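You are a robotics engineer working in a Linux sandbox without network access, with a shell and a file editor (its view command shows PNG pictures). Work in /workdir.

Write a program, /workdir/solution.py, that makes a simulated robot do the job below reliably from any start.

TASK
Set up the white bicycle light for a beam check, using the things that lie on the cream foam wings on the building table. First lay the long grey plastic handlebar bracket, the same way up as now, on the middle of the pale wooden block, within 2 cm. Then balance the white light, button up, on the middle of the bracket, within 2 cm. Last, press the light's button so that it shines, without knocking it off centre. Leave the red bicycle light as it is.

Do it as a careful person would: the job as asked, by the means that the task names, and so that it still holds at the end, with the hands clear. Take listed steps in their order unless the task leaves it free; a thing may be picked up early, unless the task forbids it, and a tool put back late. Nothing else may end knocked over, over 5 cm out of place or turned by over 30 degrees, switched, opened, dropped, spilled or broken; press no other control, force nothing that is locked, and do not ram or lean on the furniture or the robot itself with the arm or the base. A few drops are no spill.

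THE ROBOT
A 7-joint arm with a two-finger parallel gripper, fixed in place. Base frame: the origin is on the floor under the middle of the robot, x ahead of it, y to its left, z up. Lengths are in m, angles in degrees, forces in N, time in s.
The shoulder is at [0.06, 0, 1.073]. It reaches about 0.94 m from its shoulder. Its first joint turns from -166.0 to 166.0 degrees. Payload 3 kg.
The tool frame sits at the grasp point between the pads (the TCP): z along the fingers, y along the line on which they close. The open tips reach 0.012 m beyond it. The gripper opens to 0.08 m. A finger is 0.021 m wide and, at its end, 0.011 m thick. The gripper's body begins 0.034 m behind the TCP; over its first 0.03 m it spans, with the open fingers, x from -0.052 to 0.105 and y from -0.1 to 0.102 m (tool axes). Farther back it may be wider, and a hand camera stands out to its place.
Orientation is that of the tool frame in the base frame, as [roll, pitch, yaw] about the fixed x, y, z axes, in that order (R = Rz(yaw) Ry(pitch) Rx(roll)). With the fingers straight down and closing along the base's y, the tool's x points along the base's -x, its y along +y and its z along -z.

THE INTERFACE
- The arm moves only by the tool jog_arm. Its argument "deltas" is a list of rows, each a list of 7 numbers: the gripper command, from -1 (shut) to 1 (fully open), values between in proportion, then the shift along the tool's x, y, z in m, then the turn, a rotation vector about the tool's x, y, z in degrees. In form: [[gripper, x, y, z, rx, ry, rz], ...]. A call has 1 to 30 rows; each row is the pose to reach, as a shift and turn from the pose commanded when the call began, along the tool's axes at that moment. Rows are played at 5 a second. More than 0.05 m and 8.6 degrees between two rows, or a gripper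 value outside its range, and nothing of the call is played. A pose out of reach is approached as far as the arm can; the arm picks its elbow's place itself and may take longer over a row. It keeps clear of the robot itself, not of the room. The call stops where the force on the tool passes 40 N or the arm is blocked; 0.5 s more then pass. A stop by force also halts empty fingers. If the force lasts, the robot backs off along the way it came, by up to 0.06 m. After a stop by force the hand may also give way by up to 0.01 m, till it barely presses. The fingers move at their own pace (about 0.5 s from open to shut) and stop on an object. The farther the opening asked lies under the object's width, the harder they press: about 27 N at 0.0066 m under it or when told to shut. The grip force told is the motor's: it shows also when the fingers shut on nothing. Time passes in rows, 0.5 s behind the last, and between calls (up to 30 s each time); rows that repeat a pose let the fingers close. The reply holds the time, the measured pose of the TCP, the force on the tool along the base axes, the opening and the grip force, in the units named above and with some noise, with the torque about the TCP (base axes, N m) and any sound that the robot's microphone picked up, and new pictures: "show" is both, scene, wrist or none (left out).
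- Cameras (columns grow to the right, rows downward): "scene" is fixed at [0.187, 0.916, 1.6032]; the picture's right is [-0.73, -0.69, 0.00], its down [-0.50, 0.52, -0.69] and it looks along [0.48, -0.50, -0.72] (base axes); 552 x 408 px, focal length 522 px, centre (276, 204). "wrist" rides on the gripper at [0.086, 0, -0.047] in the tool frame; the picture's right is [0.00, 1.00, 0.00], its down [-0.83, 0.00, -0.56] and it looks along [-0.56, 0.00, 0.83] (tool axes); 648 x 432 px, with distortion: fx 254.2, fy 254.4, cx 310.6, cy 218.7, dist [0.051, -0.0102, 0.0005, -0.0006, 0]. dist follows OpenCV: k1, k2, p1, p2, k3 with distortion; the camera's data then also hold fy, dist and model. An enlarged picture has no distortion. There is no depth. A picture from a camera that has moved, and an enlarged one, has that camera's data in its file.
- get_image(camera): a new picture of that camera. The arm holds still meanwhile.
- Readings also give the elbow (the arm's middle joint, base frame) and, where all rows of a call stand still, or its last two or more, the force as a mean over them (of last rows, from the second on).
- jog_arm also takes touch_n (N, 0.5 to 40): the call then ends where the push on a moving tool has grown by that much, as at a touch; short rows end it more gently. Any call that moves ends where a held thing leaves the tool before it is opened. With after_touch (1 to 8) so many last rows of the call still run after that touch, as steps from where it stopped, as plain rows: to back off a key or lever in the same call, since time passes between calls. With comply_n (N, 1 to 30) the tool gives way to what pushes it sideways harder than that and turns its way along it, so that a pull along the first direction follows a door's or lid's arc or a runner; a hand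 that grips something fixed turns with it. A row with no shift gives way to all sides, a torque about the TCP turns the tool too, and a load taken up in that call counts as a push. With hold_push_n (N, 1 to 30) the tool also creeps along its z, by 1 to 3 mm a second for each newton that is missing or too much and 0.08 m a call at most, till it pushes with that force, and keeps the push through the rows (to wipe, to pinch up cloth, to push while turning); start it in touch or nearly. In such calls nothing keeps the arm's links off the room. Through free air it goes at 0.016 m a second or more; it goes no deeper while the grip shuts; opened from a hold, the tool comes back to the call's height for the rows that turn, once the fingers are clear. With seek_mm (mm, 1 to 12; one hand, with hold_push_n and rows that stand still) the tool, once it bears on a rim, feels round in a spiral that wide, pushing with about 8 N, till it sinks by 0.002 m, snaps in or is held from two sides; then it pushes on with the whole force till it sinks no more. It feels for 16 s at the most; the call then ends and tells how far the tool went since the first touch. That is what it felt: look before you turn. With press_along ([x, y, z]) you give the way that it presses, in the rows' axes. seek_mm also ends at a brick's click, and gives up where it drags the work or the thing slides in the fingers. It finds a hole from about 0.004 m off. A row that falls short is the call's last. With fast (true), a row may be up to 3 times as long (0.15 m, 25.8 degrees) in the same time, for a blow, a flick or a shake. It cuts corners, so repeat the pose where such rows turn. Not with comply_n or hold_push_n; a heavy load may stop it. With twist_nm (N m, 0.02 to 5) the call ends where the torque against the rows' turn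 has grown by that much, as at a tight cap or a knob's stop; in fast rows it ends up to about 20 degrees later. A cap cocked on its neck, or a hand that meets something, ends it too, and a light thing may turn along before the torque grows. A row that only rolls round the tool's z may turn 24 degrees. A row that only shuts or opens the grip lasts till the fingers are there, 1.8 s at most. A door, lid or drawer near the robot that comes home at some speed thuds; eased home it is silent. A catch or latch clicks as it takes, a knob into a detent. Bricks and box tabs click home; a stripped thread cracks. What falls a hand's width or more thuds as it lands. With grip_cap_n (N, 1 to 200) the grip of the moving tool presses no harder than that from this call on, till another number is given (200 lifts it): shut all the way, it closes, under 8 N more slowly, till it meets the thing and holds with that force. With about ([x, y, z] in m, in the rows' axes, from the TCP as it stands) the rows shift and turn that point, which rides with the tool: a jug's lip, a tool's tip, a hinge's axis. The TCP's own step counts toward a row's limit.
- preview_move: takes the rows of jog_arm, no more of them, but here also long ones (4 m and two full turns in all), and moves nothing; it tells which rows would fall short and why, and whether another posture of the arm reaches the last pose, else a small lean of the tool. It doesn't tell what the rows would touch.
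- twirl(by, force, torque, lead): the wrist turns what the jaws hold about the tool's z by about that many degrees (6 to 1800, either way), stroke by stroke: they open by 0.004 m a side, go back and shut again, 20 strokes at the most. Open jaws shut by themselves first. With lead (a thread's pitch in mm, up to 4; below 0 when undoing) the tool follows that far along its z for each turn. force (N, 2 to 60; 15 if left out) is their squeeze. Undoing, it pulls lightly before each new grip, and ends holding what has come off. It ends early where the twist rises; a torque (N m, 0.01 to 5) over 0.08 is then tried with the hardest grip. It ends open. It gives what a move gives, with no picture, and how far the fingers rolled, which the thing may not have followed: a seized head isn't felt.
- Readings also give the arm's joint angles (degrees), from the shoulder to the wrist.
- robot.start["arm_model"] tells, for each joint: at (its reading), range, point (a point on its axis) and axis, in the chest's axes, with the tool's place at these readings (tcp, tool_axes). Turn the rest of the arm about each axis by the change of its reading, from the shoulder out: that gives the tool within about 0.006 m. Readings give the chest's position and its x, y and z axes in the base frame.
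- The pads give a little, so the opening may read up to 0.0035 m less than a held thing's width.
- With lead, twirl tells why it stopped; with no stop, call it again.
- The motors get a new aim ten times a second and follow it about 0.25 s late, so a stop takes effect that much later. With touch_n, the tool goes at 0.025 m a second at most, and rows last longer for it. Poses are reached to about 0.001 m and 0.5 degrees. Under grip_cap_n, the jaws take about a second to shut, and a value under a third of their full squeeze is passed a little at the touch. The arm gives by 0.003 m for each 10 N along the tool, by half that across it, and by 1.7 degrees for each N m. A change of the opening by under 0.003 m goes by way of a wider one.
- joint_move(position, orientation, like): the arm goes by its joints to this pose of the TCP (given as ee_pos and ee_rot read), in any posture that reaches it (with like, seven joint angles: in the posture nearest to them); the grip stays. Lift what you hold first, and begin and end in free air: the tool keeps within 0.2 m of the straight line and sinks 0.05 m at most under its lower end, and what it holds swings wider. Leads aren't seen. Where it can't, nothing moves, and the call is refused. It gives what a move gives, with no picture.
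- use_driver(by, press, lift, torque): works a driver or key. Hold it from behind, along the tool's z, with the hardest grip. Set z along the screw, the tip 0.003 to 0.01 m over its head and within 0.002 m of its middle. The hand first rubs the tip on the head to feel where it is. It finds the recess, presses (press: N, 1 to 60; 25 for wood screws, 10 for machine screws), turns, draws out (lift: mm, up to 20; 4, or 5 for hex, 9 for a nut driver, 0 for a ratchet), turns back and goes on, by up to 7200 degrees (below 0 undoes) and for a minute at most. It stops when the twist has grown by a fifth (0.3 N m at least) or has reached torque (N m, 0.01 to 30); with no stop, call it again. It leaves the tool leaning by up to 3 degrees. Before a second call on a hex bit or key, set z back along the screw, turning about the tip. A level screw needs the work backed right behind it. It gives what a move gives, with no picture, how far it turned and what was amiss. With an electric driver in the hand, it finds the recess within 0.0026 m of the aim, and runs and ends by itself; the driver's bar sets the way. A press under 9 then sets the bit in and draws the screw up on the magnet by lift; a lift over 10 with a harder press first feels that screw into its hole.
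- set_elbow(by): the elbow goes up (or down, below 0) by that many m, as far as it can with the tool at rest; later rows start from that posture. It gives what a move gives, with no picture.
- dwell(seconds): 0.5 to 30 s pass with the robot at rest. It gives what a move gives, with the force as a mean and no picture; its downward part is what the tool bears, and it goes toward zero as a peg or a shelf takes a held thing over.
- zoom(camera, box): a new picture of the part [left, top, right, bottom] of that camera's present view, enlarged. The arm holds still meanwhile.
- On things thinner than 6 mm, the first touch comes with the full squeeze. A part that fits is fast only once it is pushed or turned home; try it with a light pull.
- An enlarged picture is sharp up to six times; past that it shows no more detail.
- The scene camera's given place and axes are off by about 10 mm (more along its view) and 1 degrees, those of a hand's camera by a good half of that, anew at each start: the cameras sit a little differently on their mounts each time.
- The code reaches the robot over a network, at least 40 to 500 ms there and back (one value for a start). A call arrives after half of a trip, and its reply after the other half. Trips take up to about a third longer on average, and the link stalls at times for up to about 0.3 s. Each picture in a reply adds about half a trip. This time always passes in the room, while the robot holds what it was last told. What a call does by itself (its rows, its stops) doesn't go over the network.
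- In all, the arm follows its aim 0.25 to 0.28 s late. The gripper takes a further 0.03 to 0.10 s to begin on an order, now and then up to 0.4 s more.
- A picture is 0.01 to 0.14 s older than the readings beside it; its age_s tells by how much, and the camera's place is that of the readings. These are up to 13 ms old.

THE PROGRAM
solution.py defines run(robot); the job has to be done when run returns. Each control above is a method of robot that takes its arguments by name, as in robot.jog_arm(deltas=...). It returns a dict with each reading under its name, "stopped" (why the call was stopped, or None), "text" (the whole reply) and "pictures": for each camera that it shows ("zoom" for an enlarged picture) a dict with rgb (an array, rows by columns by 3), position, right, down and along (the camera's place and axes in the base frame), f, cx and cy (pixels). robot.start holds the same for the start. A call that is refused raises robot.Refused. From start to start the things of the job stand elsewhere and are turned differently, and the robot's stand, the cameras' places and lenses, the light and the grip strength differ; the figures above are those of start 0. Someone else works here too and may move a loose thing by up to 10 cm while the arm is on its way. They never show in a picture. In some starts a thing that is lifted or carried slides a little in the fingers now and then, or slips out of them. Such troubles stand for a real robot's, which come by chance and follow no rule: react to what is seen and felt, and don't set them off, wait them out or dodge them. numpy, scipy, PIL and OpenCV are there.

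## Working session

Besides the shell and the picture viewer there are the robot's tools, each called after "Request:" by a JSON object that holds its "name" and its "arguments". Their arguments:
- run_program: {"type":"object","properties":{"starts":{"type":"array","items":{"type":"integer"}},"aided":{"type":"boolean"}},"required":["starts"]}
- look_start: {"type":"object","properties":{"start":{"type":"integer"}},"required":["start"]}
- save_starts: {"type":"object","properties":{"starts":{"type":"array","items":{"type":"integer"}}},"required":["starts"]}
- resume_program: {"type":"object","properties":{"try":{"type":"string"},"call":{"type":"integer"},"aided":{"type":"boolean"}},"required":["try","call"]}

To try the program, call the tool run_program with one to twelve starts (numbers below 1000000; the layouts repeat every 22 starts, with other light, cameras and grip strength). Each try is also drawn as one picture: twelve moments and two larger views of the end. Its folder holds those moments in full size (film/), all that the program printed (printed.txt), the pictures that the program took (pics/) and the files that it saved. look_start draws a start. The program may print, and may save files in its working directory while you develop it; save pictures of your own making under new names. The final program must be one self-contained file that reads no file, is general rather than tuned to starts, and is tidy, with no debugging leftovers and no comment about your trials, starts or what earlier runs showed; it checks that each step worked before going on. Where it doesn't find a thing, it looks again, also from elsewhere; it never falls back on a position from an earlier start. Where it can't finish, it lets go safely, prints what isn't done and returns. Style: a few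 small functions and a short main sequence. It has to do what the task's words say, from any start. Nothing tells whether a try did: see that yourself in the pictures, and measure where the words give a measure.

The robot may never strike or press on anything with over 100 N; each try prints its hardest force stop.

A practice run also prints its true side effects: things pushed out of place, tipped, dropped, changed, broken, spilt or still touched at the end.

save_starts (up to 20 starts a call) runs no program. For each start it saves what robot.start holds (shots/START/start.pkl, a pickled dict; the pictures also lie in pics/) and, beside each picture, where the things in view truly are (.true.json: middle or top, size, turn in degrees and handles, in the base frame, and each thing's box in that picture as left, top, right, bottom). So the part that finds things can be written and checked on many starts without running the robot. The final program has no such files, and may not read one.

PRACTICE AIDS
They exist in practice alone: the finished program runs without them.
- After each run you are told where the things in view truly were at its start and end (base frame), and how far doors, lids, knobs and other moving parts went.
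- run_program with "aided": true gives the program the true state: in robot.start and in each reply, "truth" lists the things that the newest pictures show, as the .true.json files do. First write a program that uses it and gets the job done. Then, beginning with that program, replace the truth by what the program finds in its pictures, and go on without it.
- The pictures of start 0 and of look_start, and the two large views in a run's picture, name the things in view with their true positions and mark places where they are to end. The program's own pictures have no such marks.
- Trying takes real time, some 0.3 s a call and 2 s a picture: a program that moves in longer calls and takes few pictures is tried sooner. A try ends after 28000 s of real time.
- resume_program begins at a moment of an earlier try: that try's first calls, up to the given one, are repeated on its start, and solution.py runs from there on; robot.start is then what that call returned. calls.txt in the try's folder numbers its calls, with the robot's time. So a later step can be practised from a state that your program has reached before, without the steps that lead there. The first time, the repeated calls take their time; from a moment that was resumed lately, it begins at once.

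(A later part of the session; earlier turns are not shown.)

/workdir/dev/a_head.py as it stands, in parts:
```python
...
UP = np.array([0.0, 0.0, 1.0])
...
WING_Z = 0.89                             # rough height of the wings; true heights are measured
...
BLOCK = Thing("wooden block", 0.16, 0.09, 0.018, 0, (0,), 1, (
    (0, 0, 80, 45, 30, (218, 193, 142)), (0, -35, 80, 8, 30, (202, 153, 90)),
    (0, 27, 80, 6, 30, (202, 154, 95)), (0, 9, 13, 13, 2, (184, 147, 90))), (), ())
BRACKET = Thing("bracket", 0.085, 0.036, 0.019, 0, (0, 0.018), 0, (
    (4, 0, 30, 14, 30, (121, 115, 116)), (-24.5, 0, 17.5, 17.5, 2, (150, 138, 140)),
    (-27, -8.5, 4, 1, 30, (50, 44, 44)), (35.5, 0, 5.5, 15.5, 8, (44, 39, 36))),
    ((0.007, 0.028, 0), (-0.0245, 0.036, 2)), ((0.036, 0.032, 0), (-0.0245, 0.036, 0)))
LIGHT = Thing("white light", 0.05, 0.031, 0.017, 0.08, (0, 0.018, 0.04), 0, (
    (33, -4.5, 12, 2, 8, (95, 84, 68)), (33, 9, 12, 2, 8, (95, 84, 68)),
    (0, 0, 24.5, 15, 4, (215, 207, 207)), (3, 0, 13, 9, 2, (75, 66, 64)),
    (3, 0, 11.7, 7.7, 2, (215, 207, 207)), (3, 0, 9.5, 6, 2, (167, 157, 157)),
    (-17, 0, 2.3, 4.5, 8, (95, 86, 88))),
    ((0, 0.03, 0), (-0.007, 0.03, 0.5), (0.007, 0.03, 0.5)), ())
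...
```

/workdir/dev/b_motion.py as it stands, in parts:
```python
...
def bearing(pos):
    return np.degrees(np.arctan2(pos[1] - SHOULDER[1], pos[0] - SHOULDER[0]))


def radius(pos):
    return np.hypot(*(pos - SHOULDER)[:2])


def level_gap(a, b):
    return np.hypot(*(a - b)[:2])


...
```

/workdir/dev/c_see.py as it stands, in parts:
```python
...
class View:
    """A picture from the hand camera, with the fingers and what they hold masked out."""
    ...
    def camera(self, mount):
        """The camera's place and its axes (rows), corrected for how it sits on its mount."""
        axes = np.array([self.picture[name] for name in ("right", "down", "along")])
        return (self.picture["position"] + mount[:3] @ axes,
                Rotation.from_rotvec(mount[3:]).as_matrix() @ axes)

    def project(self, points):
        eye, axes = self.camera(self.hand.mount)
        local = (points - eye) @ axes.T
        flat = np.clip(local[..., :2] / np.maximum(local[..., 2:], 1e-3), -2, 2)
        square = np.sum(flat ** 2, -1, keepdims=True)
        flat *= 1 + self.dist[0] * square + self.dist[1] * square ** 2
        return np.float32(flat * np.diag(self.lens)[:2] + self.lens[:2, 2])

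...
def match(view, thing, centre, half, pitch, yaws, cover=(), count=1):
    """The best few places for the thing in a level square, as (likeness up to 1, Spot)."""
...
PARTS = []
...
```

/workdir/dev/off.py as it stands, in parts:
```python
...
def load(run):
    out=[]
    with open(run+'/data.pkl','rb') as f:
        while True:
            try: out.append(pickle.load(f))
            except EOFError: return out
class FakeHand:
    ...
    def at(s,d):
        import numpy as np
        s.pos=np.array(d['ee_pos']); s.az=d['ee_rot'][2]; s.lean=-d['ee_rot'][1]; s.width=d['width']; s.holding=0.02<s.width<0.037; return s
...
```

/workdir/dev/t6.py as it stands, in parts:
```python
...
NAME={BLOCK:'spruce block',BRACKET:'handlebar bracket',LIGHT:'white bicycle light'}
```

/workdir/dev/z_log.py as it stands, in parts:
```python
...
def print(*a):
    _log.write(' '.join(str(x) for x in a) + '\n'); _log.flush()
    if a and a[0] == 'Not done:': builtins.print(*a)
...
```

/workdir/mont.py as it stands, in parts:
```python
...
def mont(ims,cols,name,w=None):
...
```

```bash
cd /workdir; cat dev/c_see.py
```

```text
# ---------------------------------------------------------------- pictures

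def tones(rgb):
    """Brightness, warmth and greenness, in a form that exposure and colour cast only shift."""
    red, green, blue = np.moveaxis(np.log(np.float32(rgb) + 40), -1, 0)
    return np.dstack([(red + green + blue) / 3, 1.5 * (red - blue), 1.5 * (2 * green - red - blue)])


class View:
    """A picture from the hand camera, with the fingers and what they hold masked out."""

    def __init__(self, hand, picture):
        self.hand, self.picture, self.tones = hand, picture, tones(picture["rgb"])
        self.lens = np.array([[picture["f"], 0, picture["cx"]],
                              [0, picture.get("fy", picture["f"]), picture["cy"]], [0, 0, 1]])
        self.dist = np.array(picture.get("dist", np.zeros(5)), float)
        hulls = [[(x, side * (hand.width / 2 + y), z) for x in (-0.013, 0.013) for y, z in
                  ((-0.002, 0.014), (0.014, 0.014), (0.034, -0.03), (-0.002, -0.03))] for side in (-1, 1)]
        if hand.holding:
            hulls.append(list(product((-0.045, 0.045), (-0.018, 0.018), (-0.006, 0.014))))
        clear = np.ones(self.tones.shape[:2], np.float32)
        for hull in hulls:
            pixels = self.project(hand.pos + attitude(hand.az, hand.lean).apply(hull))
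            cv2.fillConvexPoly(clear, cv2.convexHull(np.int32(pixels)), 0)
        clear[-20:] = 0
        self.clear = cv2.erode(clear, np.ones((7, 7) if hand.mount.any() else (45, 45)))

    def camera(self, mount):
        """The camera's place and its axes (rows), corrected for how it sits on its mount."""
        axes = np.array([self.picture[name] for name in ("right", "down", "along")])
        return (self.picture["position"] + mount[:3] @ axes,
                Rotation.from_rotvec(mount[3:]).as_matrix() @ axes)

    def project(self, points):
        eye, axes = self.camera(self.hand.mount)
        local = (points - eye) @ axes.T
        flat = np.clip(local[..., :2] / np.maximum(local[..., 2:], 1e-3), -2, 2)
        square = np.sum(flat ** 2, -1, keepdims=True)
        flat *= 1 + self.dist[0] * square + self.dist[1] * square ** 2
        return np.float32(flat * np.diag(self.lens)[:2] + self.lens[:2, 2])

    def sample(self, points):
        """The tones at a grid of points in space, and which of the points are in sight."""
        pixels = self.project(points)
        return (cv2.remap(self.tones, pixels, None, cv2.INTER_LINEAR),
                cv2.remap(self.clear, pixels, None, cv2.INTER_LINEAR) > 0.99)

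    @cached_property
    def features(self):
        """Sight lines, in the camera's axes, to distinct points, and codes to recognise them by."""
        sift = cv2.SIFT_create(1500, contrastThreshold=0.015)
        keys, codes = sift.detectAndCompute(self.picture["rgb"], np.uint8(self.clear))
        if len(keys) < 2:
            return np.zeros((2, 3)), np.zeros((2, 128), np.float32)
        flat = cv2.undistortPoints(np.array([key.pt for key in keys]), self.lens, self.dist)[:, 0]
        return np.c_[flat, np.ones(len(flat))], codes


def look(hand):
    return View(hand, hand.robot.get_image(camera="wrist")["pictures"]["wrist"])


def look_from(hand, eye, az, lean=CAMERA_DOWN):
    """Take a picture with the camera at eye; far out, the hand feels its way there."""
    pos = eye - attitude(az, lean).apply(CAMERA)
    beyond = max(0, radius(eye) - 0.8)
    hand.travel(pos - heading(bearing(eye)) * beyond, az, lean)
    if beyond:
        hand.feel(pos, 8, step=0.02)
    return look(hand)


def calibrate(hand, views):
    """Find how the camera sits on its mount: all sight lines to one point must meet."""
    if len(hand.views) >= 12:
        return
    hand.views += views
    pairs = []
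    for one, two in combinations(hand.views, 2):
        (rays1, codes1), (rays2, codes2) = one.features, two.features
        good = [best for best, second in cv2.BFMatcher().knnMatch(codes1, codes2, k=2)
                if best.distance < 0.75 * second.distance]
        pairs.append((one, rays1[[m.queryIdx for m in good]], two, rays2[[m.trainIdx for m in good]]))

    def misses(mount):
        for one, rays1, two, rays2 in pairs:
            (eye1, axes1), (eye2, axes2) = one.camera(mount), two.camera(mount)
            normal1, normal2 = np.cross(eye2 - eye1, rays1 @ axes1), np.cross(eye2 - eye1, rays2 @ axes2)
            yield np.sum(normal1 * (rays2 @ axes2), 1) / np.sqrt(np.sum(normal1 ** 2 + normal2 ** 2, 1) + 1e-6)

    spread = np.repeat([0.01, 0.02], 3)
    for noise in (0.015, 0.005, 0.002):
        fit = least_squares(lambda x: np.concatenate([*misses(x * spread), x * noise]) / noise,
                            hand.mount / spread, loss="cauchy", max_nfev=25)
        hand.mount = fit.x * spread


# ---------------------------------------------------------------- finding things

def grid(centre, half, pitch):
    """A level square of points around centre; columns run along x, rows along y."""
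    steps = np.arange(-round(half / pitch), round(half / pitch) + 1) * pitch
    return centre + np.dstack([*np.meshgrid(steps, steps), np.zeros((len(steps),) * 2)])


def within(points, thing, spot, margin=0.0):
    """Which points lie over the thing's footprint, widened by margin."""
    along, across = ((points - spot.pos) @ heading(spot.yaw + turn) for turn in (0, 90))
    return (abs(along) < thing.length / 2 + margin) & (abs(across) < thing.width / 2 + margin)


def edges(image):
    """The direction of the edge at each pixel, whichever side is the darker; zero where it is plain."""
    image = cv2.GaussianBlur(image, None, 0.7)
    dx, dy = (cv2.Sobel(image, cv2.CV_32F, *order, scale=1 / 8) for order in ((1, 0), (0, 1)))
    strength = np.sum(dx * dx + dy * dy, -1) + TAU ** 2
    return np.dstack([np.sum(dx * dx - dy * dy, -1), np.sum(2 * dx * dy, -1)]) / strength[..., None]
TAU = 0.02


@cache
def portrait(thing, yaw, pitch):
    """The thing as seen from above at this heading: its tones, its edges and its inner part."""
    fine = cv2.resize(grid(np.zeros(3), thing.length * 0.65, pitch) * 1000, None, fx=3, fy=3)
    x, y = fine @ heading(yaw), fine @ heading(yaw + 90)
    rgb = np.zeros_like(fine) + WING
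    for middle_x, middle_y, half_x, half_y, power, colour in thing.patches:
        rgb[abs((x - middle_x) / half_x) ** power + abs((y - middle_y) / half_y) ** power < 1] = colour
    image = tones(cv2.resize(rgb, None, fx=1 / 3, fy=1 / 3, interpolation=cv2.INTER_AREA))
    inner = cv2.erode(np.uint8(np.any(rgb != WING, -1)), np.ones((9, 9)))[1::3, 1::3] > 0
    return image, edges(image), inner


def outline_match(field, bare, outline):
    """What share of an outline's uncovered edges is present, for each place it may take."""
    power = np.sum(outline ** 2, -1)
    expected = power.sum() if bare.all() else cv2.matchTemplate(np.float32(bare), power, cv2.TM_CCORR)
    return cv2.matchTemplate(field, outline, cv2.TM_CCORR) / np.maximum(expected, 0.45 * power.sum())


def match(view, thing, centre, half, pitch, yaws, cover=(), count=1):
    """The best few places for the thing in a level square, as (likeness up to 1, Spot)."""
    size = len(portrait(thing, 0, pitch)[0])
    points = grid(centre, half + size // 2 * pitch, pitch)
    image, seen = view.sample(points)
    bare = np.ones_like(seen)
    for other, spot in cover:
        bare &= ~within(points, other, spot, 0.003)
    usable = cv2.erode(np.uint8(seen & bare), np.ones((3, 3))) > 0
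    field = edges(image) * usable[..., None]
    votes = np.array([outline_match(field, bare, portrait(thing, yaw % 360, pitch)[1]) for yaw in yaws])
    found = []
    for _ in range(count):
        turn, row, column = np.unravel_index(votes.argmax(), votes.shape)
        window = np.s_[row:row + size, column:column + size]
        model, _, inner = portrait(thing, yaws[turn] % 360, pitch)
        outline = votes.max()
        shown, painted = (tone[inner & usable[window]][:, thing.tone] for tone in (image[window], model))
        pattern = 0
        if len(shown) > inner.sum() / 5:
            pattern = 2 * np.cov(shown, painted)[0, 1] / (shown.var() + painted.var() + 1e-6)
        PARTS.append((outline, pattern))
        found.append((min(outline, pattern + 0.25), Spot(points[window][size // 2, size // 2], yaws[turn])))
        votes[abs(wrap(np.array(yaws) - yaws[turn])) < 90, max(row - 6, 0):row + 7, max(column - 6, 0):column + 7] = 0
    return found
PARTS = []


def likest(matches):
    return max(matches, key=lambda found: found[0])


def refine(view, thing, spot, half, cover=()):
    """The closest match near a spot, as (likeness, Spot)."""
    return match(view, thing, spot.pos, half, thing.width / 45, range(spot.yaw - 10, spot.yaw + 11, 2), cover)[0]


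def relief(views, centre):
    """Points around centre on which the views agree; they lie on the edges and marks of things."""
    flat = grid(centre * [1, 1, 0], 0.17, 0.0013)
    heights, scores = WING_Z + np.arange(-0.012, 0.07, 0.002), []
    for height in heights:
        samples = [view.sample(flat + UP * height) for view in views]
        marks = [((image - cv2.blur(image, (7, 7)))[..., 0] * seen, seen) for image, seen in samples]
        shared = sum(2 * a * b for (a, _), (b, _) in combinations(marks, 2))
        energy = sum(a * a * b_seen + b * b * a_seen for (a, a_seen), (b, b_seen) in combinations(marks, 2))
        scores.append(cv2.blur(shared, (7, 7)) / (cv2.blur(energy, (7, 7)) + 3e-4))
    sure = cv2.erode(np.max(scores, 0), np.ones((3, 3))) > 0.7
    return (flat + UP * heights[np.argmax(scores, 0)][..., None])[::2, ::2][sure[::2, ::2]]


def recognise(views, centre):
    """The Spots of the things that close views show near centre, the uppermost things first."""
    points, spots, eye = relief(views, centre), {}, views[0].camera(views[0].hand.mount)[0]
    for thing in (LIGHT, BRACKET, BLOCK):
        tops = [np.array([*centre[:2], WING_Z + level + thing.height]) for level in thing.levels]
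        _, spot = likest(found for top in tops for found in
                         match(views[0], thing, top, 0.13, thing.width / 22, range(0, 360, 8), spots.items(), 6))
        own = within(points, thing, spot, -0.002)
        for other in spots:
            own &= ~within(points, other, spots[other], 0.005)
        if own.sum() >= 5:
            pos = eye + (spot.pos - eye) * (np.median(points[own, 2]) - eye[2]) / (spot.pos[2] - eye[2])
            score, spot = refine(views[0], thing, Spot(pos, spot.yaw), thing.width / 6, spots.items())
            SCORES[thing] = score, spot, PARTS[-1]
            if score > 0.52:
                spots[thing] = spot
    ground = min((spot.pos[2] - thing.height for thing, spot in spots.items()), default=0)
    return {thing: spot._replace(around=points[points[:, 2] > ground + 0.012]) for thing, spot in spots.items()}
SCORES = {}


def inspect(hand, thing, pos):
    """Look at pos from straight above and from two sides; the Spots of the things there."""
    out = bearing(pos)
    eye = SHOULDER + heading(out) * np.clip(radius(pos) - 0.015, 0.51, 0.885)
    eye[2] = pos[2] + 0.15 + thing.length / 4
    views, top = [look_from(hand, eye, out)], hand.pos
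    for side in (-150, 150):
        hand.move(top + heading(out + side) * 0.06)
        views.append(look(hand))
    calibrate(hand, views)
    return recognise(views, pos)


def survey(hand, shift=0):
    """Overlapping pictures from high up, around the place that the scene camera watches."""
    scene = hand.robot.start["pictures"]["scene"]
    aim = shift + bearing(scene["position"] + scene["along"] * (WING_Z - scene["position"][2]) / scene["along"][2])
    if not hand.holding:
        hand.open_to(0)
    views = [look_from(hand, SHOULDER + heading(aim + swing) * reach + UP * 0.13, aim + swing + turn, lean)
             for swing, reach, turn, lean in ((20, 0.57, -80, 30), (-8, 0.57, -80, 30), (-27, 0.68, 0, 40),
                                              (-9, 0.71, 0, 40), (9, 0.71, 0, 40), (27, 0.68, 0, 40))]
    calibrate(hand, views)
    return views


def sightings(views, thing):
    """Places at which two of the views show something like the thing, the likeliest first."""
    found = []
    for view in views:
        eye, axes = view.camera(view.hand.mount)
        centre = eye + axes[2] * (WING_Z + thing.height - eye[2]) / axes[2][2]
        found += [(view, *hit) for hit in match(view, thing, centre, 0.33, thing.width / 20, range(0, 360, 10), (), 10)]
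    pairs = [(score1 + score2, one.pos) for (view1, score1, one), (view2, score2, two) in combinations(found, 2)
             if view1 is not view2 and level_gap(one.pos, two.pos) < 0.015 and radius(one.pos) < 1]
    places = []
    for score, pos in sorted(pairs, key=lambda pair: -pair[0]):
        if score > 0.8 and all(level_gap(pos, place) > 0.05 for place in places):
            places.append(pos)
            RANKS.append((thing.name, round(score, 2), pos.round(3)))
    return places[:3]
RANKS = []


def find(hand, thing, known, hints):
    """Look closely for the thing at the hints, then all around; note what is seen in known."""
    wider = (pos for shift in (-12, 12) for pos in sightings(survey(hand, shift), thing))
    for pos in chain(hints, wider):
        for _ in range(3):
            spots = inspect(hand, thing, pos)
            known.update({other: spot for other, spot in spots.items() if level_gap(spot.pos, pos) < 0.045})
            if thing not in spots:
                break
            if known.get(thing) is spots[thing]:
                return
            pos = spots[thing].pos
    raise Unfinished(f"the {thing.name} is not to be seen the right way up")


def still_there(hand, thing, spot):
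    """Whether the part of the thing's outline that is in sight lies where it did."""
    pitch = thing.width / 30
    outline = portrait(thing, spot.yaw % 360, pitch)[1]
    image, seen = look(hand).sample(grid(spot.pos, len(outline) // 2 * pitch + 0.005, pitch))
    seen = cv2.erode(np.uint8(seen), np.ones((3, 3))) > 0
    PARTS.append(outline_match(edges(image) * seen[..., None], seen, outline).max())
    return PARTS[-1] > 0.28


def shines(hand, spot):
    """Whether the light's lens is as bright as its white top; unlit, it is in the shade."""
    eye = spot.pos + heading(spot.yaw) * (LENS - 0.05) + UP * 0.14
    eye -= heading(bearing(eye)) * max(0, radius(eye) - 0.925)
    hand.open_to(0.08)
    view = look_from(hand, eye, bearing(eye))
    _, spot = refine(view, LIGHT, spot, 0.008)
    axes = np.array([heading(spot.yaw), heading(spot.yaw + 90), UP])
    top = view.sample(spot.pos + grid(np.zeros(3), 0.012, 0.001) @ axes)[0][..., 0]
    lens = view.sample(spot.pos + grid(np.array([LENS - 0.004, 0, -0.008]), 0.005, 0.0005) @ axes)[0][..., 0]
    PARTS.append((np.median(lens, 0).max(), np.percentile(top, 80), np.median(lens, 0).round(2)))
    return np.median(lens, 0).max() > np.percentile(top, 80) - 0.02
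```

```bash
cd /workdir; cat dev/d_job.py dev/z_log.py; cat dev/off.py dev/t6.py dev/t11.py; cat g.sh mk.sh mont.py
```

```text
# ---------------------------------------------------------------- handling

def least_lean(pos, az):
    """The smallest lean at which the hand reaches pos and the air over it, or None."""
    return next((lean for lean in sorted(range(-14, 41, 2), key=abs) if reachable(pos + UP * 0.04, az, lean)), None)


def opening_for(width, skew):
    return width + 0.018 + 0.0006 * max(0, abs(skew) - 14)


def crowding(grip, opening, points):
    """How surely (0 to 1) the open hand would meet raised points on its way down to the grip."""
    x, y, z = attitude(grip.az, grip.lean).inv().apply(points - grip.pos).T
    fingers = (abs(x) < 0.012) & (z < 0.01) & (abs(abs(y) - opening / 2 - 0.005) < 0.01 - 0.2 * z)
    body = ((abs(x) < 0.032) & (abs(y) < 0.103)) | ((abs(x - 0.025) < 0.085) & (abs(y) < 0.03))
    return 1 - np.exp(-np.sum(fingers | (body & (z < -0.024 - 0.35 * abs(x)))) / 8)


def plan_grip(thing, spot, places, widest_skew, liked_lean, failed):
    """The best (Grip, opening) in reach, or None: clear of other things, square on, leaning as
    liked, with the strap behind, and unlike the grips that failed."""
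    near = spot.around[np.linalg.norm(spot.around - spot.pos, axis=1) < 0.15]
    near, ranked = near[~within(near, thing, spot, 0.006)], []
    for (along, width, cost), turn, skew, lean, aside in product(
            places, (0, 180), range(-widest_skew, widest_skew + 1, 7), range(-15, 40, 5), (0, -0.004, 0.004)):
        az, opening = spot.yaw + turn + skew, opening_for(width, skew)
        pos = (spot.pos + heading(spot.yaw) * along + heading(az + 90) * aside
               + UP * (tip_drop(lean) + 0.002 - thing.height))
        if not reachable(pos + UP * 0.03, az, lean):
            continue
        grip = Grip(pos, az, lean, width, along if turn else -along, turn)
        cost += 8 * crowding(grip, opening, near) + (skew / 16) ** 2 + 200 * abs(aside)
        cost += max(0, liked_lean - lean) / 8 + abs(lean) / 40 + 1.5 * bool(thing.strap and not turn)
        cost += abs(wrap(az - bearing(pos), -309)) / 250
        cost += 30 * max(0, radius(pos + attitude(az, lean).apply([0.11, 0, -0.065])) - 0.88)
        for old in failed:
            if level_gap(old.pos, pos) < 0.02:
                cost += abs(lean) / 8 + 3 * (abs(wrap(2 * (az - old.az))) < 20 and abs(lean - old.lean) < 18)
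        ranked.append((cost, grip, opening))
    return min(ranked, key=lambda entry: entry[0])[1:] if ranked else None


def take(hand, grip):
    """From over the grip, feel down to it and close the fingers; True if the thing is held."""
    if hand.feel(grip.pos + UP * 0.028, step=0.02):
        hand.feel(grip.pos)
    if np.linalg.norm(hand.pos - grip.pos) < 0.007:
        hand.open_to(0)
        if abs(hand.width - grip.width) < 0.005:
            return True
    let_go(hand)
    return False


def let_go(hand):
    """Let a held thing settle between barely open fingers, then open them and rise."""
    if hand.holding:
        hand.open_to(hand.width + 0.005)
        hand.open_to(min(hand.width + 0.014, 0.08))
    hand.move(hand.pos + UP * 0.03, step=0.015)


def carry(hand, thing, grip, goal, known, strap):
    """Take the held thing over the goal (x, y, z, az, lean) as low as the things on the way allow,
    so that a slip does no harm. The strap hangs down this far along it. True if it is still held."""
    raised = [spot.around for other, spot in known.items() if other is not thing]
    raised.append(known[thing].around[~within(known[thing].around, thing, known[thing], 0.008)])
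    for other in known.keys() - {thing}:
        points = grid(known[other].pos, 0.1, 0.005)
        raised.append(points[within(points, other, known[other])])
    raised, path, heights = np.concatenate(raised), np.array([hand.pose, *line(hand.pose, goal)]), []
    for pose in path:
        middle = pose[:3] + heading(pose[3]) * grip.ahead
        along, across = ((raised - middle) @ heading(pose[3] + grip.turn + turn) for turn in (0, 90))
        under = (abs(across) < 0.033) & (abs(along - strap / 2) < (thing.length + strap) / 2 + 0.015)
        droop = np.clip(1.6 * (along - thing.length / 2), 0, 0.75 * strap)
        sag = thing.length / 2 * np.sin(np.radians(abs(pose[4] - grip.lean)))
        heights.append(max(grip.pos[2] + 0.028, np.max((raised[:, 2] + droop)[under], initial=0) + sag + 0.03))
    rows = np.arange(len(path))
    path[:, 2] = [np.max(heights - 0.02 * np.maximum(abs(rows - row) - 1, 0)) for row in rows]
    hand.follow([*line(hand.pose, path[0]), *path[1:]])
    return hand.holding


def lower(hand, pos, slack):
    """Lower the held thing until it rests, with the TCP no more than slack over pos."""
    if hand.pos[2] > pos[2] + slack + 0.02:
        hand.move(pos + UP * (slack + 0.01), step=0.015)
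    for force in (2.5, 3.5, 5.0):
        if not hand.holding or hand.feel(pos - UP * 0.008, force, step=0.004):
            return False
        if hand.pos[2] < pos[2] + slack:
            return True
    return False


def plan_release(grip, target, headings):
    """Hand pose that puts the held thing's middle on target, leaning as nearly as it was gripped."""
    poses = []
    for az, lean in product(headings, range(-15, 41)):
        pos = target - heading(az) * grip.ahead + UP * (tip_drop(grip.lean) + 0.002)
        if reachable(pos + UP * 0.06, az, lean) and reachable(pos + UP * 0.06 - heading(az) * 0.11, az, lean):
            poses.append((abs(lean - grip.lean) + abs(wrap(az - bearing(pos))) / 10, pos, az, lean))
    if not poses:
        raise Unfinished("the place for it is out of reach")
    return min(poses, key=lambda entry: entry[0])[1:]


def put(hand, thing, grip, base, known):
    """Bring the held thing in over the middle of base and set it down there."""
    for attempt in range(3):
        spot = known[base]
        headings = [bearing(spot.pos) - 5]
        if base is BRACKET:
            headings = [spot.yaw + turn + skew for turn in (0, 180) for skew in (0, -30, 30)]
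            headings = [az for az in headings[::3] if not 22 < wrap(az - bearing(spot.pos)) < 80] or headings
        pos, az, lean = plan_release(grip, spot.pos, headings)
        leading = thing.strap * (not grip.turn)
        for short, strap in [(0.11, thing.strap)] * bool(thing.strap and grip.turn) + [(0.055, leading)]:
            if not carry(hand, thing, grip, [*(pos - heading(az) * short), az, lean], known, strap):
                return
        if attempt or still_there(hand, base, spot):
            slack = 0.009 + thing.length / 2 * np.sin(np.radians(abs(lean - grip.lean)))
            if carry(hand, thing, grip, [*pos, az, lean], known, leading) and lower(hand, pos, slack):
                return let_go(hand)
        if not hand.holding:
            return
        find(hand, base, known, [spot.pos])
    raise Unfinished(f"the {thing.name} could not be set down on the {base.name}")


def draw_in(hand):
    """Pull a thing that is held by its end away from the edge of reach, and let it go."""
    start, out = hand.pos, bearing(hand.pos)
    turn = np.clip(wrap(2 * (out - hand.az)) / 2, -15, 15)
    hand.follow(line(hand.pose, [*(start + UP * 0.006 - heading(out) * 0.06), hand.az + turn, hand.lean], 0.012))
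    hand.feel(hand.pos - UP * 0.012, 2.5, step=0.003)
    let_go(hand)


def transfer(hand, thing, base, known, failed):
    """One try at moving the thing to the middle of base, and a look at where it then lies."""
    spot = known[thing]
    liked = least_lean(known[base].pos + UP * 0.035, bearing(known[base].pos)) or 0
    firm = plan_grip(thing, spot, thing.grips, 21, liked, failed)
    plan = firm or plan_grip(thing, spot, thing.ends, 35, 0, failed)
    if not plan:
        raise Unfinished(f"the {thing.name} is out of reach")
    grip, opening = plan
    hand.open_to(opening)
    hand.travel(overhead(grip.pos, grip.pos[2] + 0.05), grip.az, grip.lean)
    seen = still_there(hand, thing, spot) or any(level_gap(old.pos, grip.pos) < 0.02 for old in failed)
    if not (seen and take(hand, grip)):
        failed.append(grip)
        return find(hand, thing, known, [spot.pos])
    if firm:
        put(hand, thing, grip, base, known)
    else:
        draw_in(hand)
    last = hand.pos + heading(hand.az) * grip.ahead
    last[2] = known[base].pos[2] + thing.height if level_gap(last, known[base].pos) < 0.08 else spot.pos[2]
    find(hand, thing, known, [last, spot.pos])


def press(hand, spot, force):
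    """Press the light's button straight down, with the lowest edge of the closed fingers."""
    button = spot.pos + heading(spot.yaw) * BUTTON + UP * 0.002
    headings = sorted((spot.yaw + turn for turn in range(0, 360, 45)),
                      key=lambda az: abs(wrap(az - bearing(button))) + 90 * bool((az - spot.yaw) % 180))
    az, lean = next(((az, lean) for az in headings if (lean := least_lean(button + UP * 0.016, az)) is not None),
                    (bearing(button), 40))
    edge = 0.012 * np.sin(np.radians(lean)) - 0.009 * np.cos(np.radians(lean)) * np.clip(lean / 8, -1, 1)
    pos = button + UP * tip_drop(lean) - heading(az) * edge
    hand.open_to(0)
    hand.travel(pos + UP * 0.012, az, lean)
    hand.feel(pos - UP * 0.008, force, step=0.002)
    hand.move(pos + UP * 0.04, step=0.015)


# ---------------------------------------------------------------- the job

def centred(known, thing, base, tolerance):
    offset = known[thing].pos - known[base].pos
    return np.hypot(*offset[:2]) < tolerance and abs(offset[2] - thing.height) < 0.009


def stack(hand, thing, base, known):
    """Move the thing until it is seen to lie on the middle of base."""
    failed = []
    for attempt in range(10):
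        if centred(known, thing, base, 0.009 if attempt < 3 else 0.016):
            return
        transfer(hand, thing, base, known, failed)
    raise Unfinished(f"the {thing.name} does not lie on the middle of the {base.name}")


def run(robot):
    hand, known = Hand(robot), {}
    try:
        views = survey(hand)
        for thing in (BLOCK, LIGHT, BRACKET):
            find(hand, thing, known, sightings(views, thing))
        stack(hand, BRACKET, BLOCK, known)
        stack(hand, LIGHT, BRACKET, known)
        for force in (5, 5, 6, 7):
            if shines(hand, known[LIGHT]):
                break
            press(hand, known[LIGHT], force)
            find(hand, LIGHT, known, [known[LIGHT].pos])
        print('END', centred(known, BRACKET, BLOCK, 0.018), centred(known, LIGHT, BRACKET, 0.018))
    except Unfinished as reason:
        print("Not done:", reason)

import pickle, sys, re, builtins
_log = open('log.txt', 'w'); _T = {}; _tag = ['']
_N = {'wooden block': ('spruce block', .009), 'bracket': ('handlebar bracket', .008), 'white light': ('white bicycle light', .0085)}
def print(*a):
    _log.write(' '.join(str(x) for x in a) + '\n'); _log.flush()
    if a and a[0] == 'Not done:': builtins.print(*a)
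def _err(thing, spot):
    t = _T.get(_N[thing.name][0])
    if not t: return ''
    return 'err %s %d tilt %d' % (np.int32(np.round((spot.pos - t['centre'] - UP * _N[thing.name][1]) * 1e3)), wrap(spot.yaw - t['yaw']), t['tilt'])
_follow, _open = Hand.follow, Hand.open_to
def follow(s, path, **o):
    ok = _follow(s, path, **o); r = s.reply; who = sys._getframe(1)
    while who.f_code.co_name in ('move', 'feel'): who = who.f_back
    heard = re.findall(r'heard[^\n]*', r['text'])
    print('go', '%5.1f' % r['clock'], who.f_code.co_name, np.round(path[-1][:3], 3), 'az', round(s.az), 'ln', round(s.lean), 'e', np.round((s.pos - path[-1][:3]) * 1e3).astype(int), 'w', r['grip_width'],
          'zmax %.3f' % max(p[2] for p in path) if who.f_code.co_name == 'carry' else '', '' if ok else 'STOP ' + (r['stopped'] or 'short')[17:45], heard or '')
    return ok
def open_to(s, w):
    _open(s, w); print('open', round(w, 3), s.width, s.reply['grip_force'], re.findall(r'heard[^\n]*', s.reply['text']) or '')
Hand.follow, Hand.open_to = follow, open_to
def look(hand):
    r = hand.robot.get_image(camera='wrist'); _T.clear(); _T.update({x['name']: x for x in r.get('truth', [])}); who = sys._getframe(1)
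    while who.f_code.co_name in ('look_from', '<listcomp>'): who = who.f_back
    with open('data.pkl', 'ab') as f:
        pickle.dump(dict(tag=who.f_code.co_name, pic=r['pictures']['wrist'], truth=r.get('truth', []), ee_pos=hand.pos, ee_rot=hand.reply['ee_rot'], width=hand.width, holding=hand.holding, mount=hand.mount, clock=hand.reply['clock']), f)
    return View(hand, r['pictures']['wrist'])
def _wrap(name, after):
    f = globals()[name]
    def g(*a):
        out = f(*a); after(out, *a); return out
    globals()[name] = g
def _rec(out, views, centre):
    print('SEE', ' | '.join('%s %d/%d %s %d %s' % (t.name[:5], p[0] * 100, p[1] * 100, sp.pos.round(3), sp.yaw, _err(t, sp)) if t in out else '(%s %d/%d)' % (t.name[:5], p[0] * 100, p[1] * 100) for t, (sc, sp, p) in SCORES.items() if sc > 0.42 or t in out)); SCORES.clear()
_wrap('recognise', _rec)
def _sig(out, views, thing):
    print('SIGHT', thing.name, *['%.2f %s' % (s, p[:2]) for _, s, p in RANKS[:3]]); RANKS.clear()
_wrap('sightings', _sig)
_wrap('still_there', lambda out, h, t, s: print('STILL', t.name, out, '%.2f' % PARTS[-1], _err(t, s)))
_wrap('shines', lambda out, h, s: print('SHINES', out, '%.2f %.2f' % PARTS[-1][:2]))
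_wrap('plan_grip', lambda out, t, s, pl, sk, lk, f: print('GRIP', out and '%s az %d skew %d turn %d lean %d ahead %.3f crowd %.2f' % (out[0].pos.round(3), out[0].az, wrap(out[0].az - s.yaw - out[0].turn), out[0].turn, out[0].lean, out[0].ahead, crowding(*out, s.around[~within(s.around, t, s, 0.006)].tolist() or [[0, 0, 0]])), 'liked', lk))
import pickle, sys, glob, time
sys.path.insert(0,'/workdir')
def build(*names):
    g={}
    exec(''.join(open('/workdir/dev/'+n+'.py').read() for n in names), g); return g
def load(run):
    out=[]
    with open(run+'/data.pkl','rb') as f:
        while True:
            try: out.append(pickle.load(f))
            except EOFError: return out
class FakeHand:
    def __init__(s):
        import numpy as np; s.mount=np.zeros(6); s.holding=False; s.views=[]
    def at(s,d):
        import numpy as np
        s.pos=np.array(d['ee_pos']); s.az=d['ee_rot'][2]; s.lean=-d['ee_rot'][1]; s.width=d['width']; s.holding=0.02<s.width<0.037; return s
def tru(d,name): return next((t for t in d['truth'] if t['name']==name),None)
RUNS=sorted(r for r in glob.glob('/workdir/runs/0[1-9]*') if glob.glob(r+'/data.pkl') and r.split('/')[-1]>='011')
from off import *
G=build('a_head','b_motion','c_see'); globals().update(G)
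np.set_printoptions(precision=1,suppress=True,linewidth=170)
NAME={BLOCK:'spruce block',BRACKET:'handlebar bracket',LIGHT:'white bicycle light'}
from t6 import *
M=pickle.load(open('mounts.pkl','rb'))
HT={BLOCK:.018,BRACKET:.019,LIGHT:.017}; HH={BLOCK:.009,BRACKET:.008,LIGHT:.0085}
for r in RUNS:
    D=load(r); h=FakeHand(); V=[View(h.at(d),d['pic']) for d in D[:3]]; h.mount=M[r]; o=[]; t0=time.time()
    for th in (BLOCK,BRACKET,LIGHT):
        T=next(t for d in D for t in d['truth'] if t['name']==NAME[th]); c=np.array(T['centre']); o.append('|')
        for v in V:
            eye,ax=v.camera(h.mount); cen=eye+ax[2]*(WING_Z+th.height-eye[2])/ax[2][2]
            P=match(v,th,cen,0.36,th.width/20,range(0,360,10),(),10)
            good=[s for s,sp in P if level_gap(sp.pos,c)<0.03]; bad=[s for s,sp in P if level_gap(sp.pos,c)>=0.03]
            o.append('%2d/%2d'%(100*max(good,default=0),100*max(bad)))
    print(r[-3:],*o,'%.0fs'%(time.time()-t0)); o=[]
    for d in D:
        if d['tag'].startswith(('check','before')):
            th=next((t for t in NAME if NAME[t]==d['tag'][6:]),LIGHT); t=tru(d,NAME[th])
            if not t: continue
            v=View(h.at(d),d['pic']); sp=Spot(np.array(t['centre'])+UP*HH[th],int(t['yaw']))
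            s,q=refine(v,th,sp,0.025); o.append('%s %d/%d %.0fmm'%(th.name[:3],PARTS[-1][0]*100,PARTS[-1][1]*100,level_gap(q.pos,sp.pos)*1e3))
    print('    ',', '.join(o[:7]))
for f in "$@"; do echo "== $f"; grep -E '^(SEE|SIGHT|STILL|SHINES|GRIP|END|Not|open 0 )|STOP|heard|carry' $f/log.txt | sed 's/  */ /g; s/STOP.*on the tool chan.*/TOUCH/; s/\[ /[/g' | cut -c1-200; done
cd /workdir; cat dev/a_head.py dev/b_motion.py dev/c_see.py dev/d_job.py dev/z_log.py > solution.py; python3 -c "import ast;ast.parse(open('solution.py').read())"
import pickle,numpy as np,cv2,sys
def mont(ims,cols,name,w=None):
    H=max(i.shape[0] for i in ims);W=max(i.shape[1] for i in ims)
    rows=(len(ims)+cols-1)//cols
    M=np.zeros((rows*H,cols*W,3),np.uint8)
    for k,i in enumerate(ims):
        if i.ndim==2: i=np.dstack([i]*3)
        M[(k//cols)*H:(k//cols)*H+i.shape[0],(k%cols)*W:(k%cols)*W+i.shape[1]]=i
    if w: M=cv2.resize(M,(w,int(M.shape[0]*w/M.shape[1])),interpolation=cv2.INTER_AREA)
    cv2.imwrite(name,M[...,::-1])
if __name__=='__main__':
  for c in ('scene','wrist'):
    for g in range(2):
        ims=[]
        for s in range(g*12,g*12+12):
            i=pickle.load(open(f'shots/{s}/start.pkl','rb'))['pictures'][c]['rgb'].copy()
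            cv2.putText(i,str(s),(5,25),0,.8,(255,0,0),2);ims.append(i)
        mont(ims,3,f'v/{c}{g}.png')
```

```bash
cd /workdir/dev; cat > t12.py <<'E'
from t6 import *
from mont import mont
r='/workdir/runs/015_start7'
D=load(r); h=FakeHand()
print([d['tag'] for d in D])
S=[d for d in D if d['tag']=='survey'][:6]
h.mount=D[-1]['mount']
T=next(t for d in D for t in d['truth'] if t['name']==NAME[LIGHT]); c=np.array(T['centre'])+UP*.0085
print(T)
ims=[]
for d in S:
    hm=h.mount; h.mount=d['mount']; v=View(h.at(d),d['pic']); h.mount=hm
    im=d['pic']['rgb'].copy(); im[v.clear<.5]//=2
    p=v.project(c[None])[0]; cv2.circle(im,(int(p[0]),int(p[1])),30,(255,0,0),1); ims.append(im)
    eye,ax=v.camera(h.mount); cen=eye+ax[2]*(WING_Z+LIGHT.height-eye[2])/ax[2][2]
    PARTS.clear()
    P=match(v,LIGHT,cen,0.33,LIGHT.width/20,range(0,360,10),(),10)
    print(cen.round(2).tolist(),[('%.2f/%.2f'%pp, int(level_gap(sp.pos,c)*1e3)) for (s,sp),pp in zip(P,PARTS)])
mont(ims,2,'/workdir/v/m.png',1296)
E
timeout 300 python3 t12.py
```

```text
['survey', 'survey', 'survey', 'survey', 'survey', 'survey', 'inspect', 'inspect', 'inspect', 'inspect', 'inspect', 'inspect', 'survey', 'survey', 'survey', 'survey', 'survey', 'survey', 'inspect', 'inspect', 'inspect', 'survey', 'survey', 'survey', 'survey', 'survey', 'survey', 'inspect', 'inspect', 'inspect']
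{'name': 'white bicycle light', 'centre': [0.522, 0.329, 0.903], 'size': [0.05, 0.031, 0.017], 'yaw': 164.0, 'tilt': 3, 'foot_top_z': [0.893, 0.912]}
[0.44, 0.42, 0.91] [('0.67/0.77', 2), ('0.61/-0.13', 165), ('0.59/-0.10', 314), ('0.59/-0.13', 105), ('0.58/-0.17', 153), ('0.54/-0.19', 119), ('0.53/-0.24', 213), ('0.51/0.06', 336), ('0.50/0.32', 127), ('0.50/-0.24', 298)]
[0.6, 0.19, 0.91] [('0.58/-0.13', 258), ('0.53/-0.20', 342), ('0.52/-0.03', 294), ('0.52/-0.18', 207), ('0.52/-0.19', 297), ('0.52/-0.28', 261), ('0.49/0.20', 331), ('0.48/-0.15', 343), ('0.47/-0.22', 409), ('0.47/0.24', 327)]
[0.77, -0.02, 0.91] [('0.55/-0.11', 379), ('0.51/-0.05', 311), ('0.50/-0.09', 359), ('0.47/-0.21', 379), ('0.46/-0.06', 362), ('0.46/-0.21', 548), ('0.46/-0.09', 415), ('0.45/-0.20', 228), ('0.45/-0.18', 397), ('0.44/-0.15', 443)]
[0.77, 0.2, 0.91] [('0.53/-0.20', 308), ('0.53/-0.15', 288), ('0.51/-0.04', 262), ('0.51/0.25', 330), ('0.50/-0.15', 308), ('0.49/0.14', 329), ('0.49/-0.24', 354), ('0.48/-0.21', 371), ('0.48/-0.18', 357), ('0.48/-0.21', 502)]
[0.67, 0.41, 0.91] [('0.72/0.06', 409), ('0.61/0.24', 331), ('0.58/-0.20', 307), ('0.53/-0.26', 262), ('0.52/0.20', 367), ('0.52/0.24', 272), ('0.50/-0.09', 225), ('0.50/-0.29', 420), ('0.50/-0.03', 216), ('0.49/-0.17', 181)]
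[0.5, 0.56, 0.91] [('0.73/0.07', 409), ('0.65/-0.11', 471), ('0.64/-0.11', 302), ('0.61/-0.12', 480), ('0.59/-0.12', 330), ('0.58/-0.23', 307), ('0.57/-0.12', 477), ('0.56/-0.26', 434), ('0.56/-0.15', 433), ('0.56/-0.15', 322)]
```

View /workdir/v/m.png

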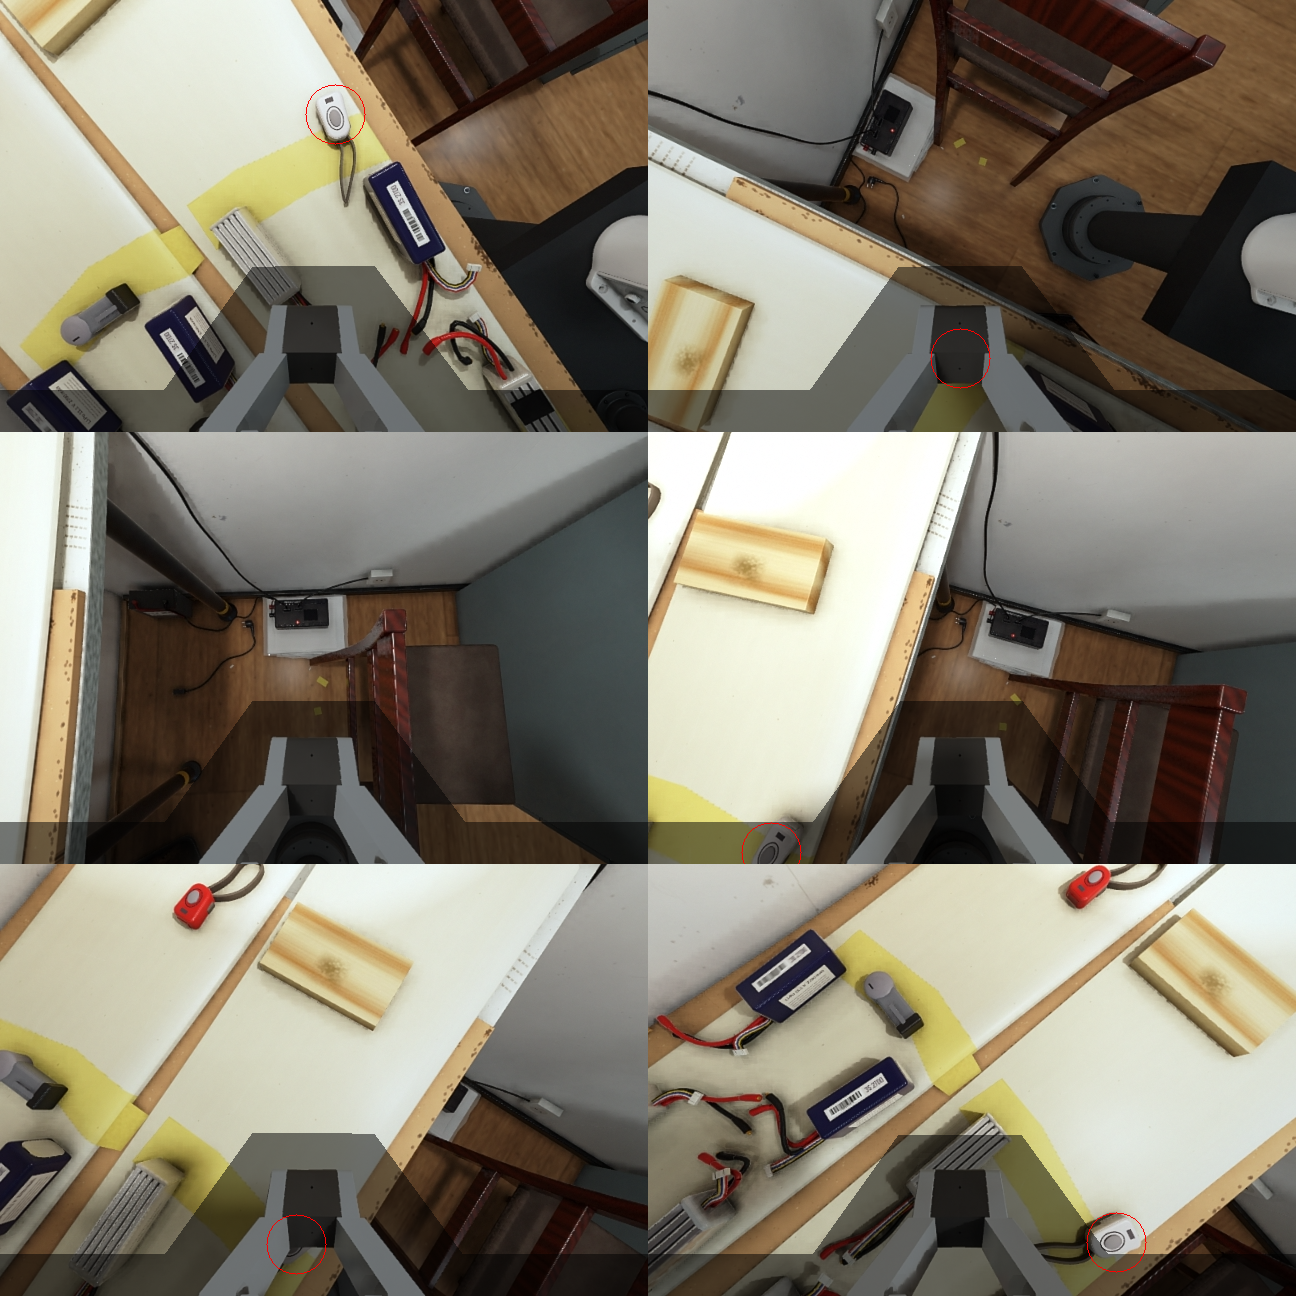

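```bash
cd /workdir/dev; cat > t13.py <<'E'
from t6 import *
import json
rows=[]
for s in range(40):
    st=pickle.load(open(f'/workdir/shots/{s}/start.pkl','rb')); T={}
    for f in glob.glob(f'/workdir/shots/{s}/pics/*.true.json'):
        j=json.load(open(f)); j=j if isinstance(j,list) else j.get('things',j)
        for t in j: T[t['name']]=t
    sc=st['pictures']['scene']; p=np.array(sc['position']); a=np.array(sc['along']); c=p+a*(WING_Z-p[2])/a[2]
    aim=bearing(c); o=[]
    for th in (BLOCK,BRACKET,LIGHT):
        t=T.get(NAME[th])
        if t: q=np.array(t['centre']); o.append((bearing(q),radius(q)))
        else: o.append((np.nan,np.nan))
    rows.append((aim,radius(c),o))
    print(s,'aim %4.0f r %.2f | ee %4.0f |'%(aim,radius(c),bearing(np.array(st['ee_pos']))),' '.join('%4.0f (%4.0f) %.2f '%(b,b-aim,r) for b,r in o))
pickle.dump(rows,open('rows.pkl','wb'))
E
timeout 300 python3 t13.py
```

```text
0 aim   35 r 0.73 | ee   53 |   32 (  -4) 0.74    58 (  23) 0.91    49 (  14) 0.66 
1 aim   30 r 0.78 | ee    8 |   31 (   1) 0.75    59 (  29) 0.86    33 (   4) 0.57 
2 aim   43 r 0.63 | ee   21 |   31 ( -12) 0.84    61 (  17) 0.80    50 (   7) 0.61 
3 aim  -19 r 0.97 | ee   15 |  -13 (   5) 0.70     8 (  27) 0.91    -5 (  13) 0.72 
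4 aim   39 r 0.46 | ee   59 |   34 (  -5) 0.72    62 (  24) 0.74    45 (   6) 0.71 
5 aim   33 r 0.48 | ee   61 |   35 (   2) 0.71    56 (  22) 0.77    36 (   3) 0.57 
6 aim   37 r 0.62 | ee   64 |   35 (  -3) 0.77    53 (  15) 0.85    51 (  14) 0.66 
7 aim   25 r 0.79 | ee   10 |   32 (   7) 0.88    58 (  33) 0.81    35 (  11) 0.57 
8 aim    6 r 0.90 | ee   17 |  -14 ( -19) 0.77     8 (   2) 0.92    -8 ( -13) 0.66 
9 aim   63 r 0.66 | ee   92 |   35 ( -28) 0.79    64 (   1) 0.77    49 ( -14) 0.61 
10 aim   45 r 0.54 | ee   49 |   44 (  -1) 0.69    52 (   7) 0.89    49 (   4) 0.51 
11 aim   46 r 0.56 | ee   53 |   40 (  -6) 0.79    61 (  15) 0.89    37 (  -9) 0.62 
12 aim   59 r 0.63 | ee   50 |   30 ( -29) 0.84    54 (  -4) 0.93    57 (  -2) 0.51 
13 aim   68 r 0.48 | ee   75 |   43 ( -25) 0.70    63 (  -5) 0.73    39 ( -29) 0.53 
14 aim   37 r 0.57 | ee   46 |   35 (  -2) 0.78    56 (  19) 0.92    30 (  -7) 0.65 
15 aim   57 r 0.69 | ee   51 |   33 ( -24) 0.72    55 (  -1) 0.80    42 ( -15) 0.62 
16 aim   41 r 0.56 | ee   49 |   40 (  -1) 0.71    50 (   9) 0.86    52 (  11) 0.53 
17 aim   41 r 0.55 | ee   43 |   35 (  -5) 0.89    63 (  23) 0.83    43 (   2) 0.55 
18 aim   38 r 0.58 | ee    7 |   36 (  -2) 0.86    55 (  17) 0.89    38 (   1) 0.63 
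19 aim  -60 r 0.64 | ee  -54 |  -65 (  -5) 0.87   -39 (  22) 0.90   -48 (  12) 0.61 
20 aim   34 r 0.70 | ee   32 |   33 (  -1) 0.74    60 (  26) 0.76    45 (  11) 0.70 
21 aim   45 r 0.62 | ee   40 |   37 (  -8) 0.87    59 (  14) 0.87    50 (   5) 0.61 
22 aim   43 r 0.60 | ee   21 |   32 ( -11) 0.74    58 (  15) 0.91    49 (   6) 0.66 
23 aim   27 r 0.79 | ee   -4 |   31 (   4) 0.75    59 (  32) 0.86    33 (   7) 0.57 
24 aim   44 r 0.50 | ee    7 |   31 ( -13) 0.84    61 (  17) 0.80    50 (   6) 0.61 
25 aim    7 r 0.85 | ee   25 |  -13 ( -21) 0.70     8 (   1) 0.91    -5 ( -12) 0.72 
26 aim   40 r 0.47 | ee   58 |   34 (  -7) 0.72    62 (  22) 0.74    45 (   5) 0.71 
27 aim   26 r 0.75 | ee    9 |   35 (   9) 0.71    56 (  29) 0.77    36 (  10) 0.57 
28 aim   55 r 0.64 | ee   91 |   35 ( -21) 0.77    53 (  -3) 0.85    51 (  -4) 0.66 
29 aim   49 r 0.59 | ee   88 |   32 ( -17) 0.88    58 (   9) 0.81    35 ( -14) 0.57 
30 aim   -3 r 0.53 | ee  -48 |  -14 ( -11) 0.77     8 (  11) 0.92    -8 (  -5) 0.66 
31 aim   42 r 0.57 | ee   82 |   35 (  -7) 0.79    64 (  22) 0.77    49 (   7) 0.61 
32 aim   50 r 0.48 | ee   75 |   44 (  -7) 0.69    52 (   1) 0.89    49 (  -1) 0.51 
33 aim   66 r 0.73 | ee   85 |   40 ( -26) 0.79    61 (  -5) 0.89    37 ( -29) 0.62 
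34 aim   61 r 0.68 | ee   63 |   30 ( -31) 0.84    54 (  -7) 0.93    57 (  -4) 0.51 
35 aim   72 r 0.66 | ee   50 |   43 ( -28) 0.70    63 (  -9) 0.73    39 ( -33) 0.53 
36 aim   50 r 0.83 | ee   66 |   35 ( -15) 0.78    56 (   6) 0.92    30 ( -20) 0.65 
37 aim   49 r 0.52 | ee   44 |   33 ( -15) 0.72    55 (   7) 0.80    42 (  -7) 0.62 
38 aim   42 r 0.59 | ee   50 |   40 (  -1) 0.71    50 (   9) 0.86    52 (  10) 0.53 
39 aim   65 r 0.70 | ee   55 |   35 ( -29) 0.89    63 (  -2) 0.83    43 ( -22) 0.55 
```

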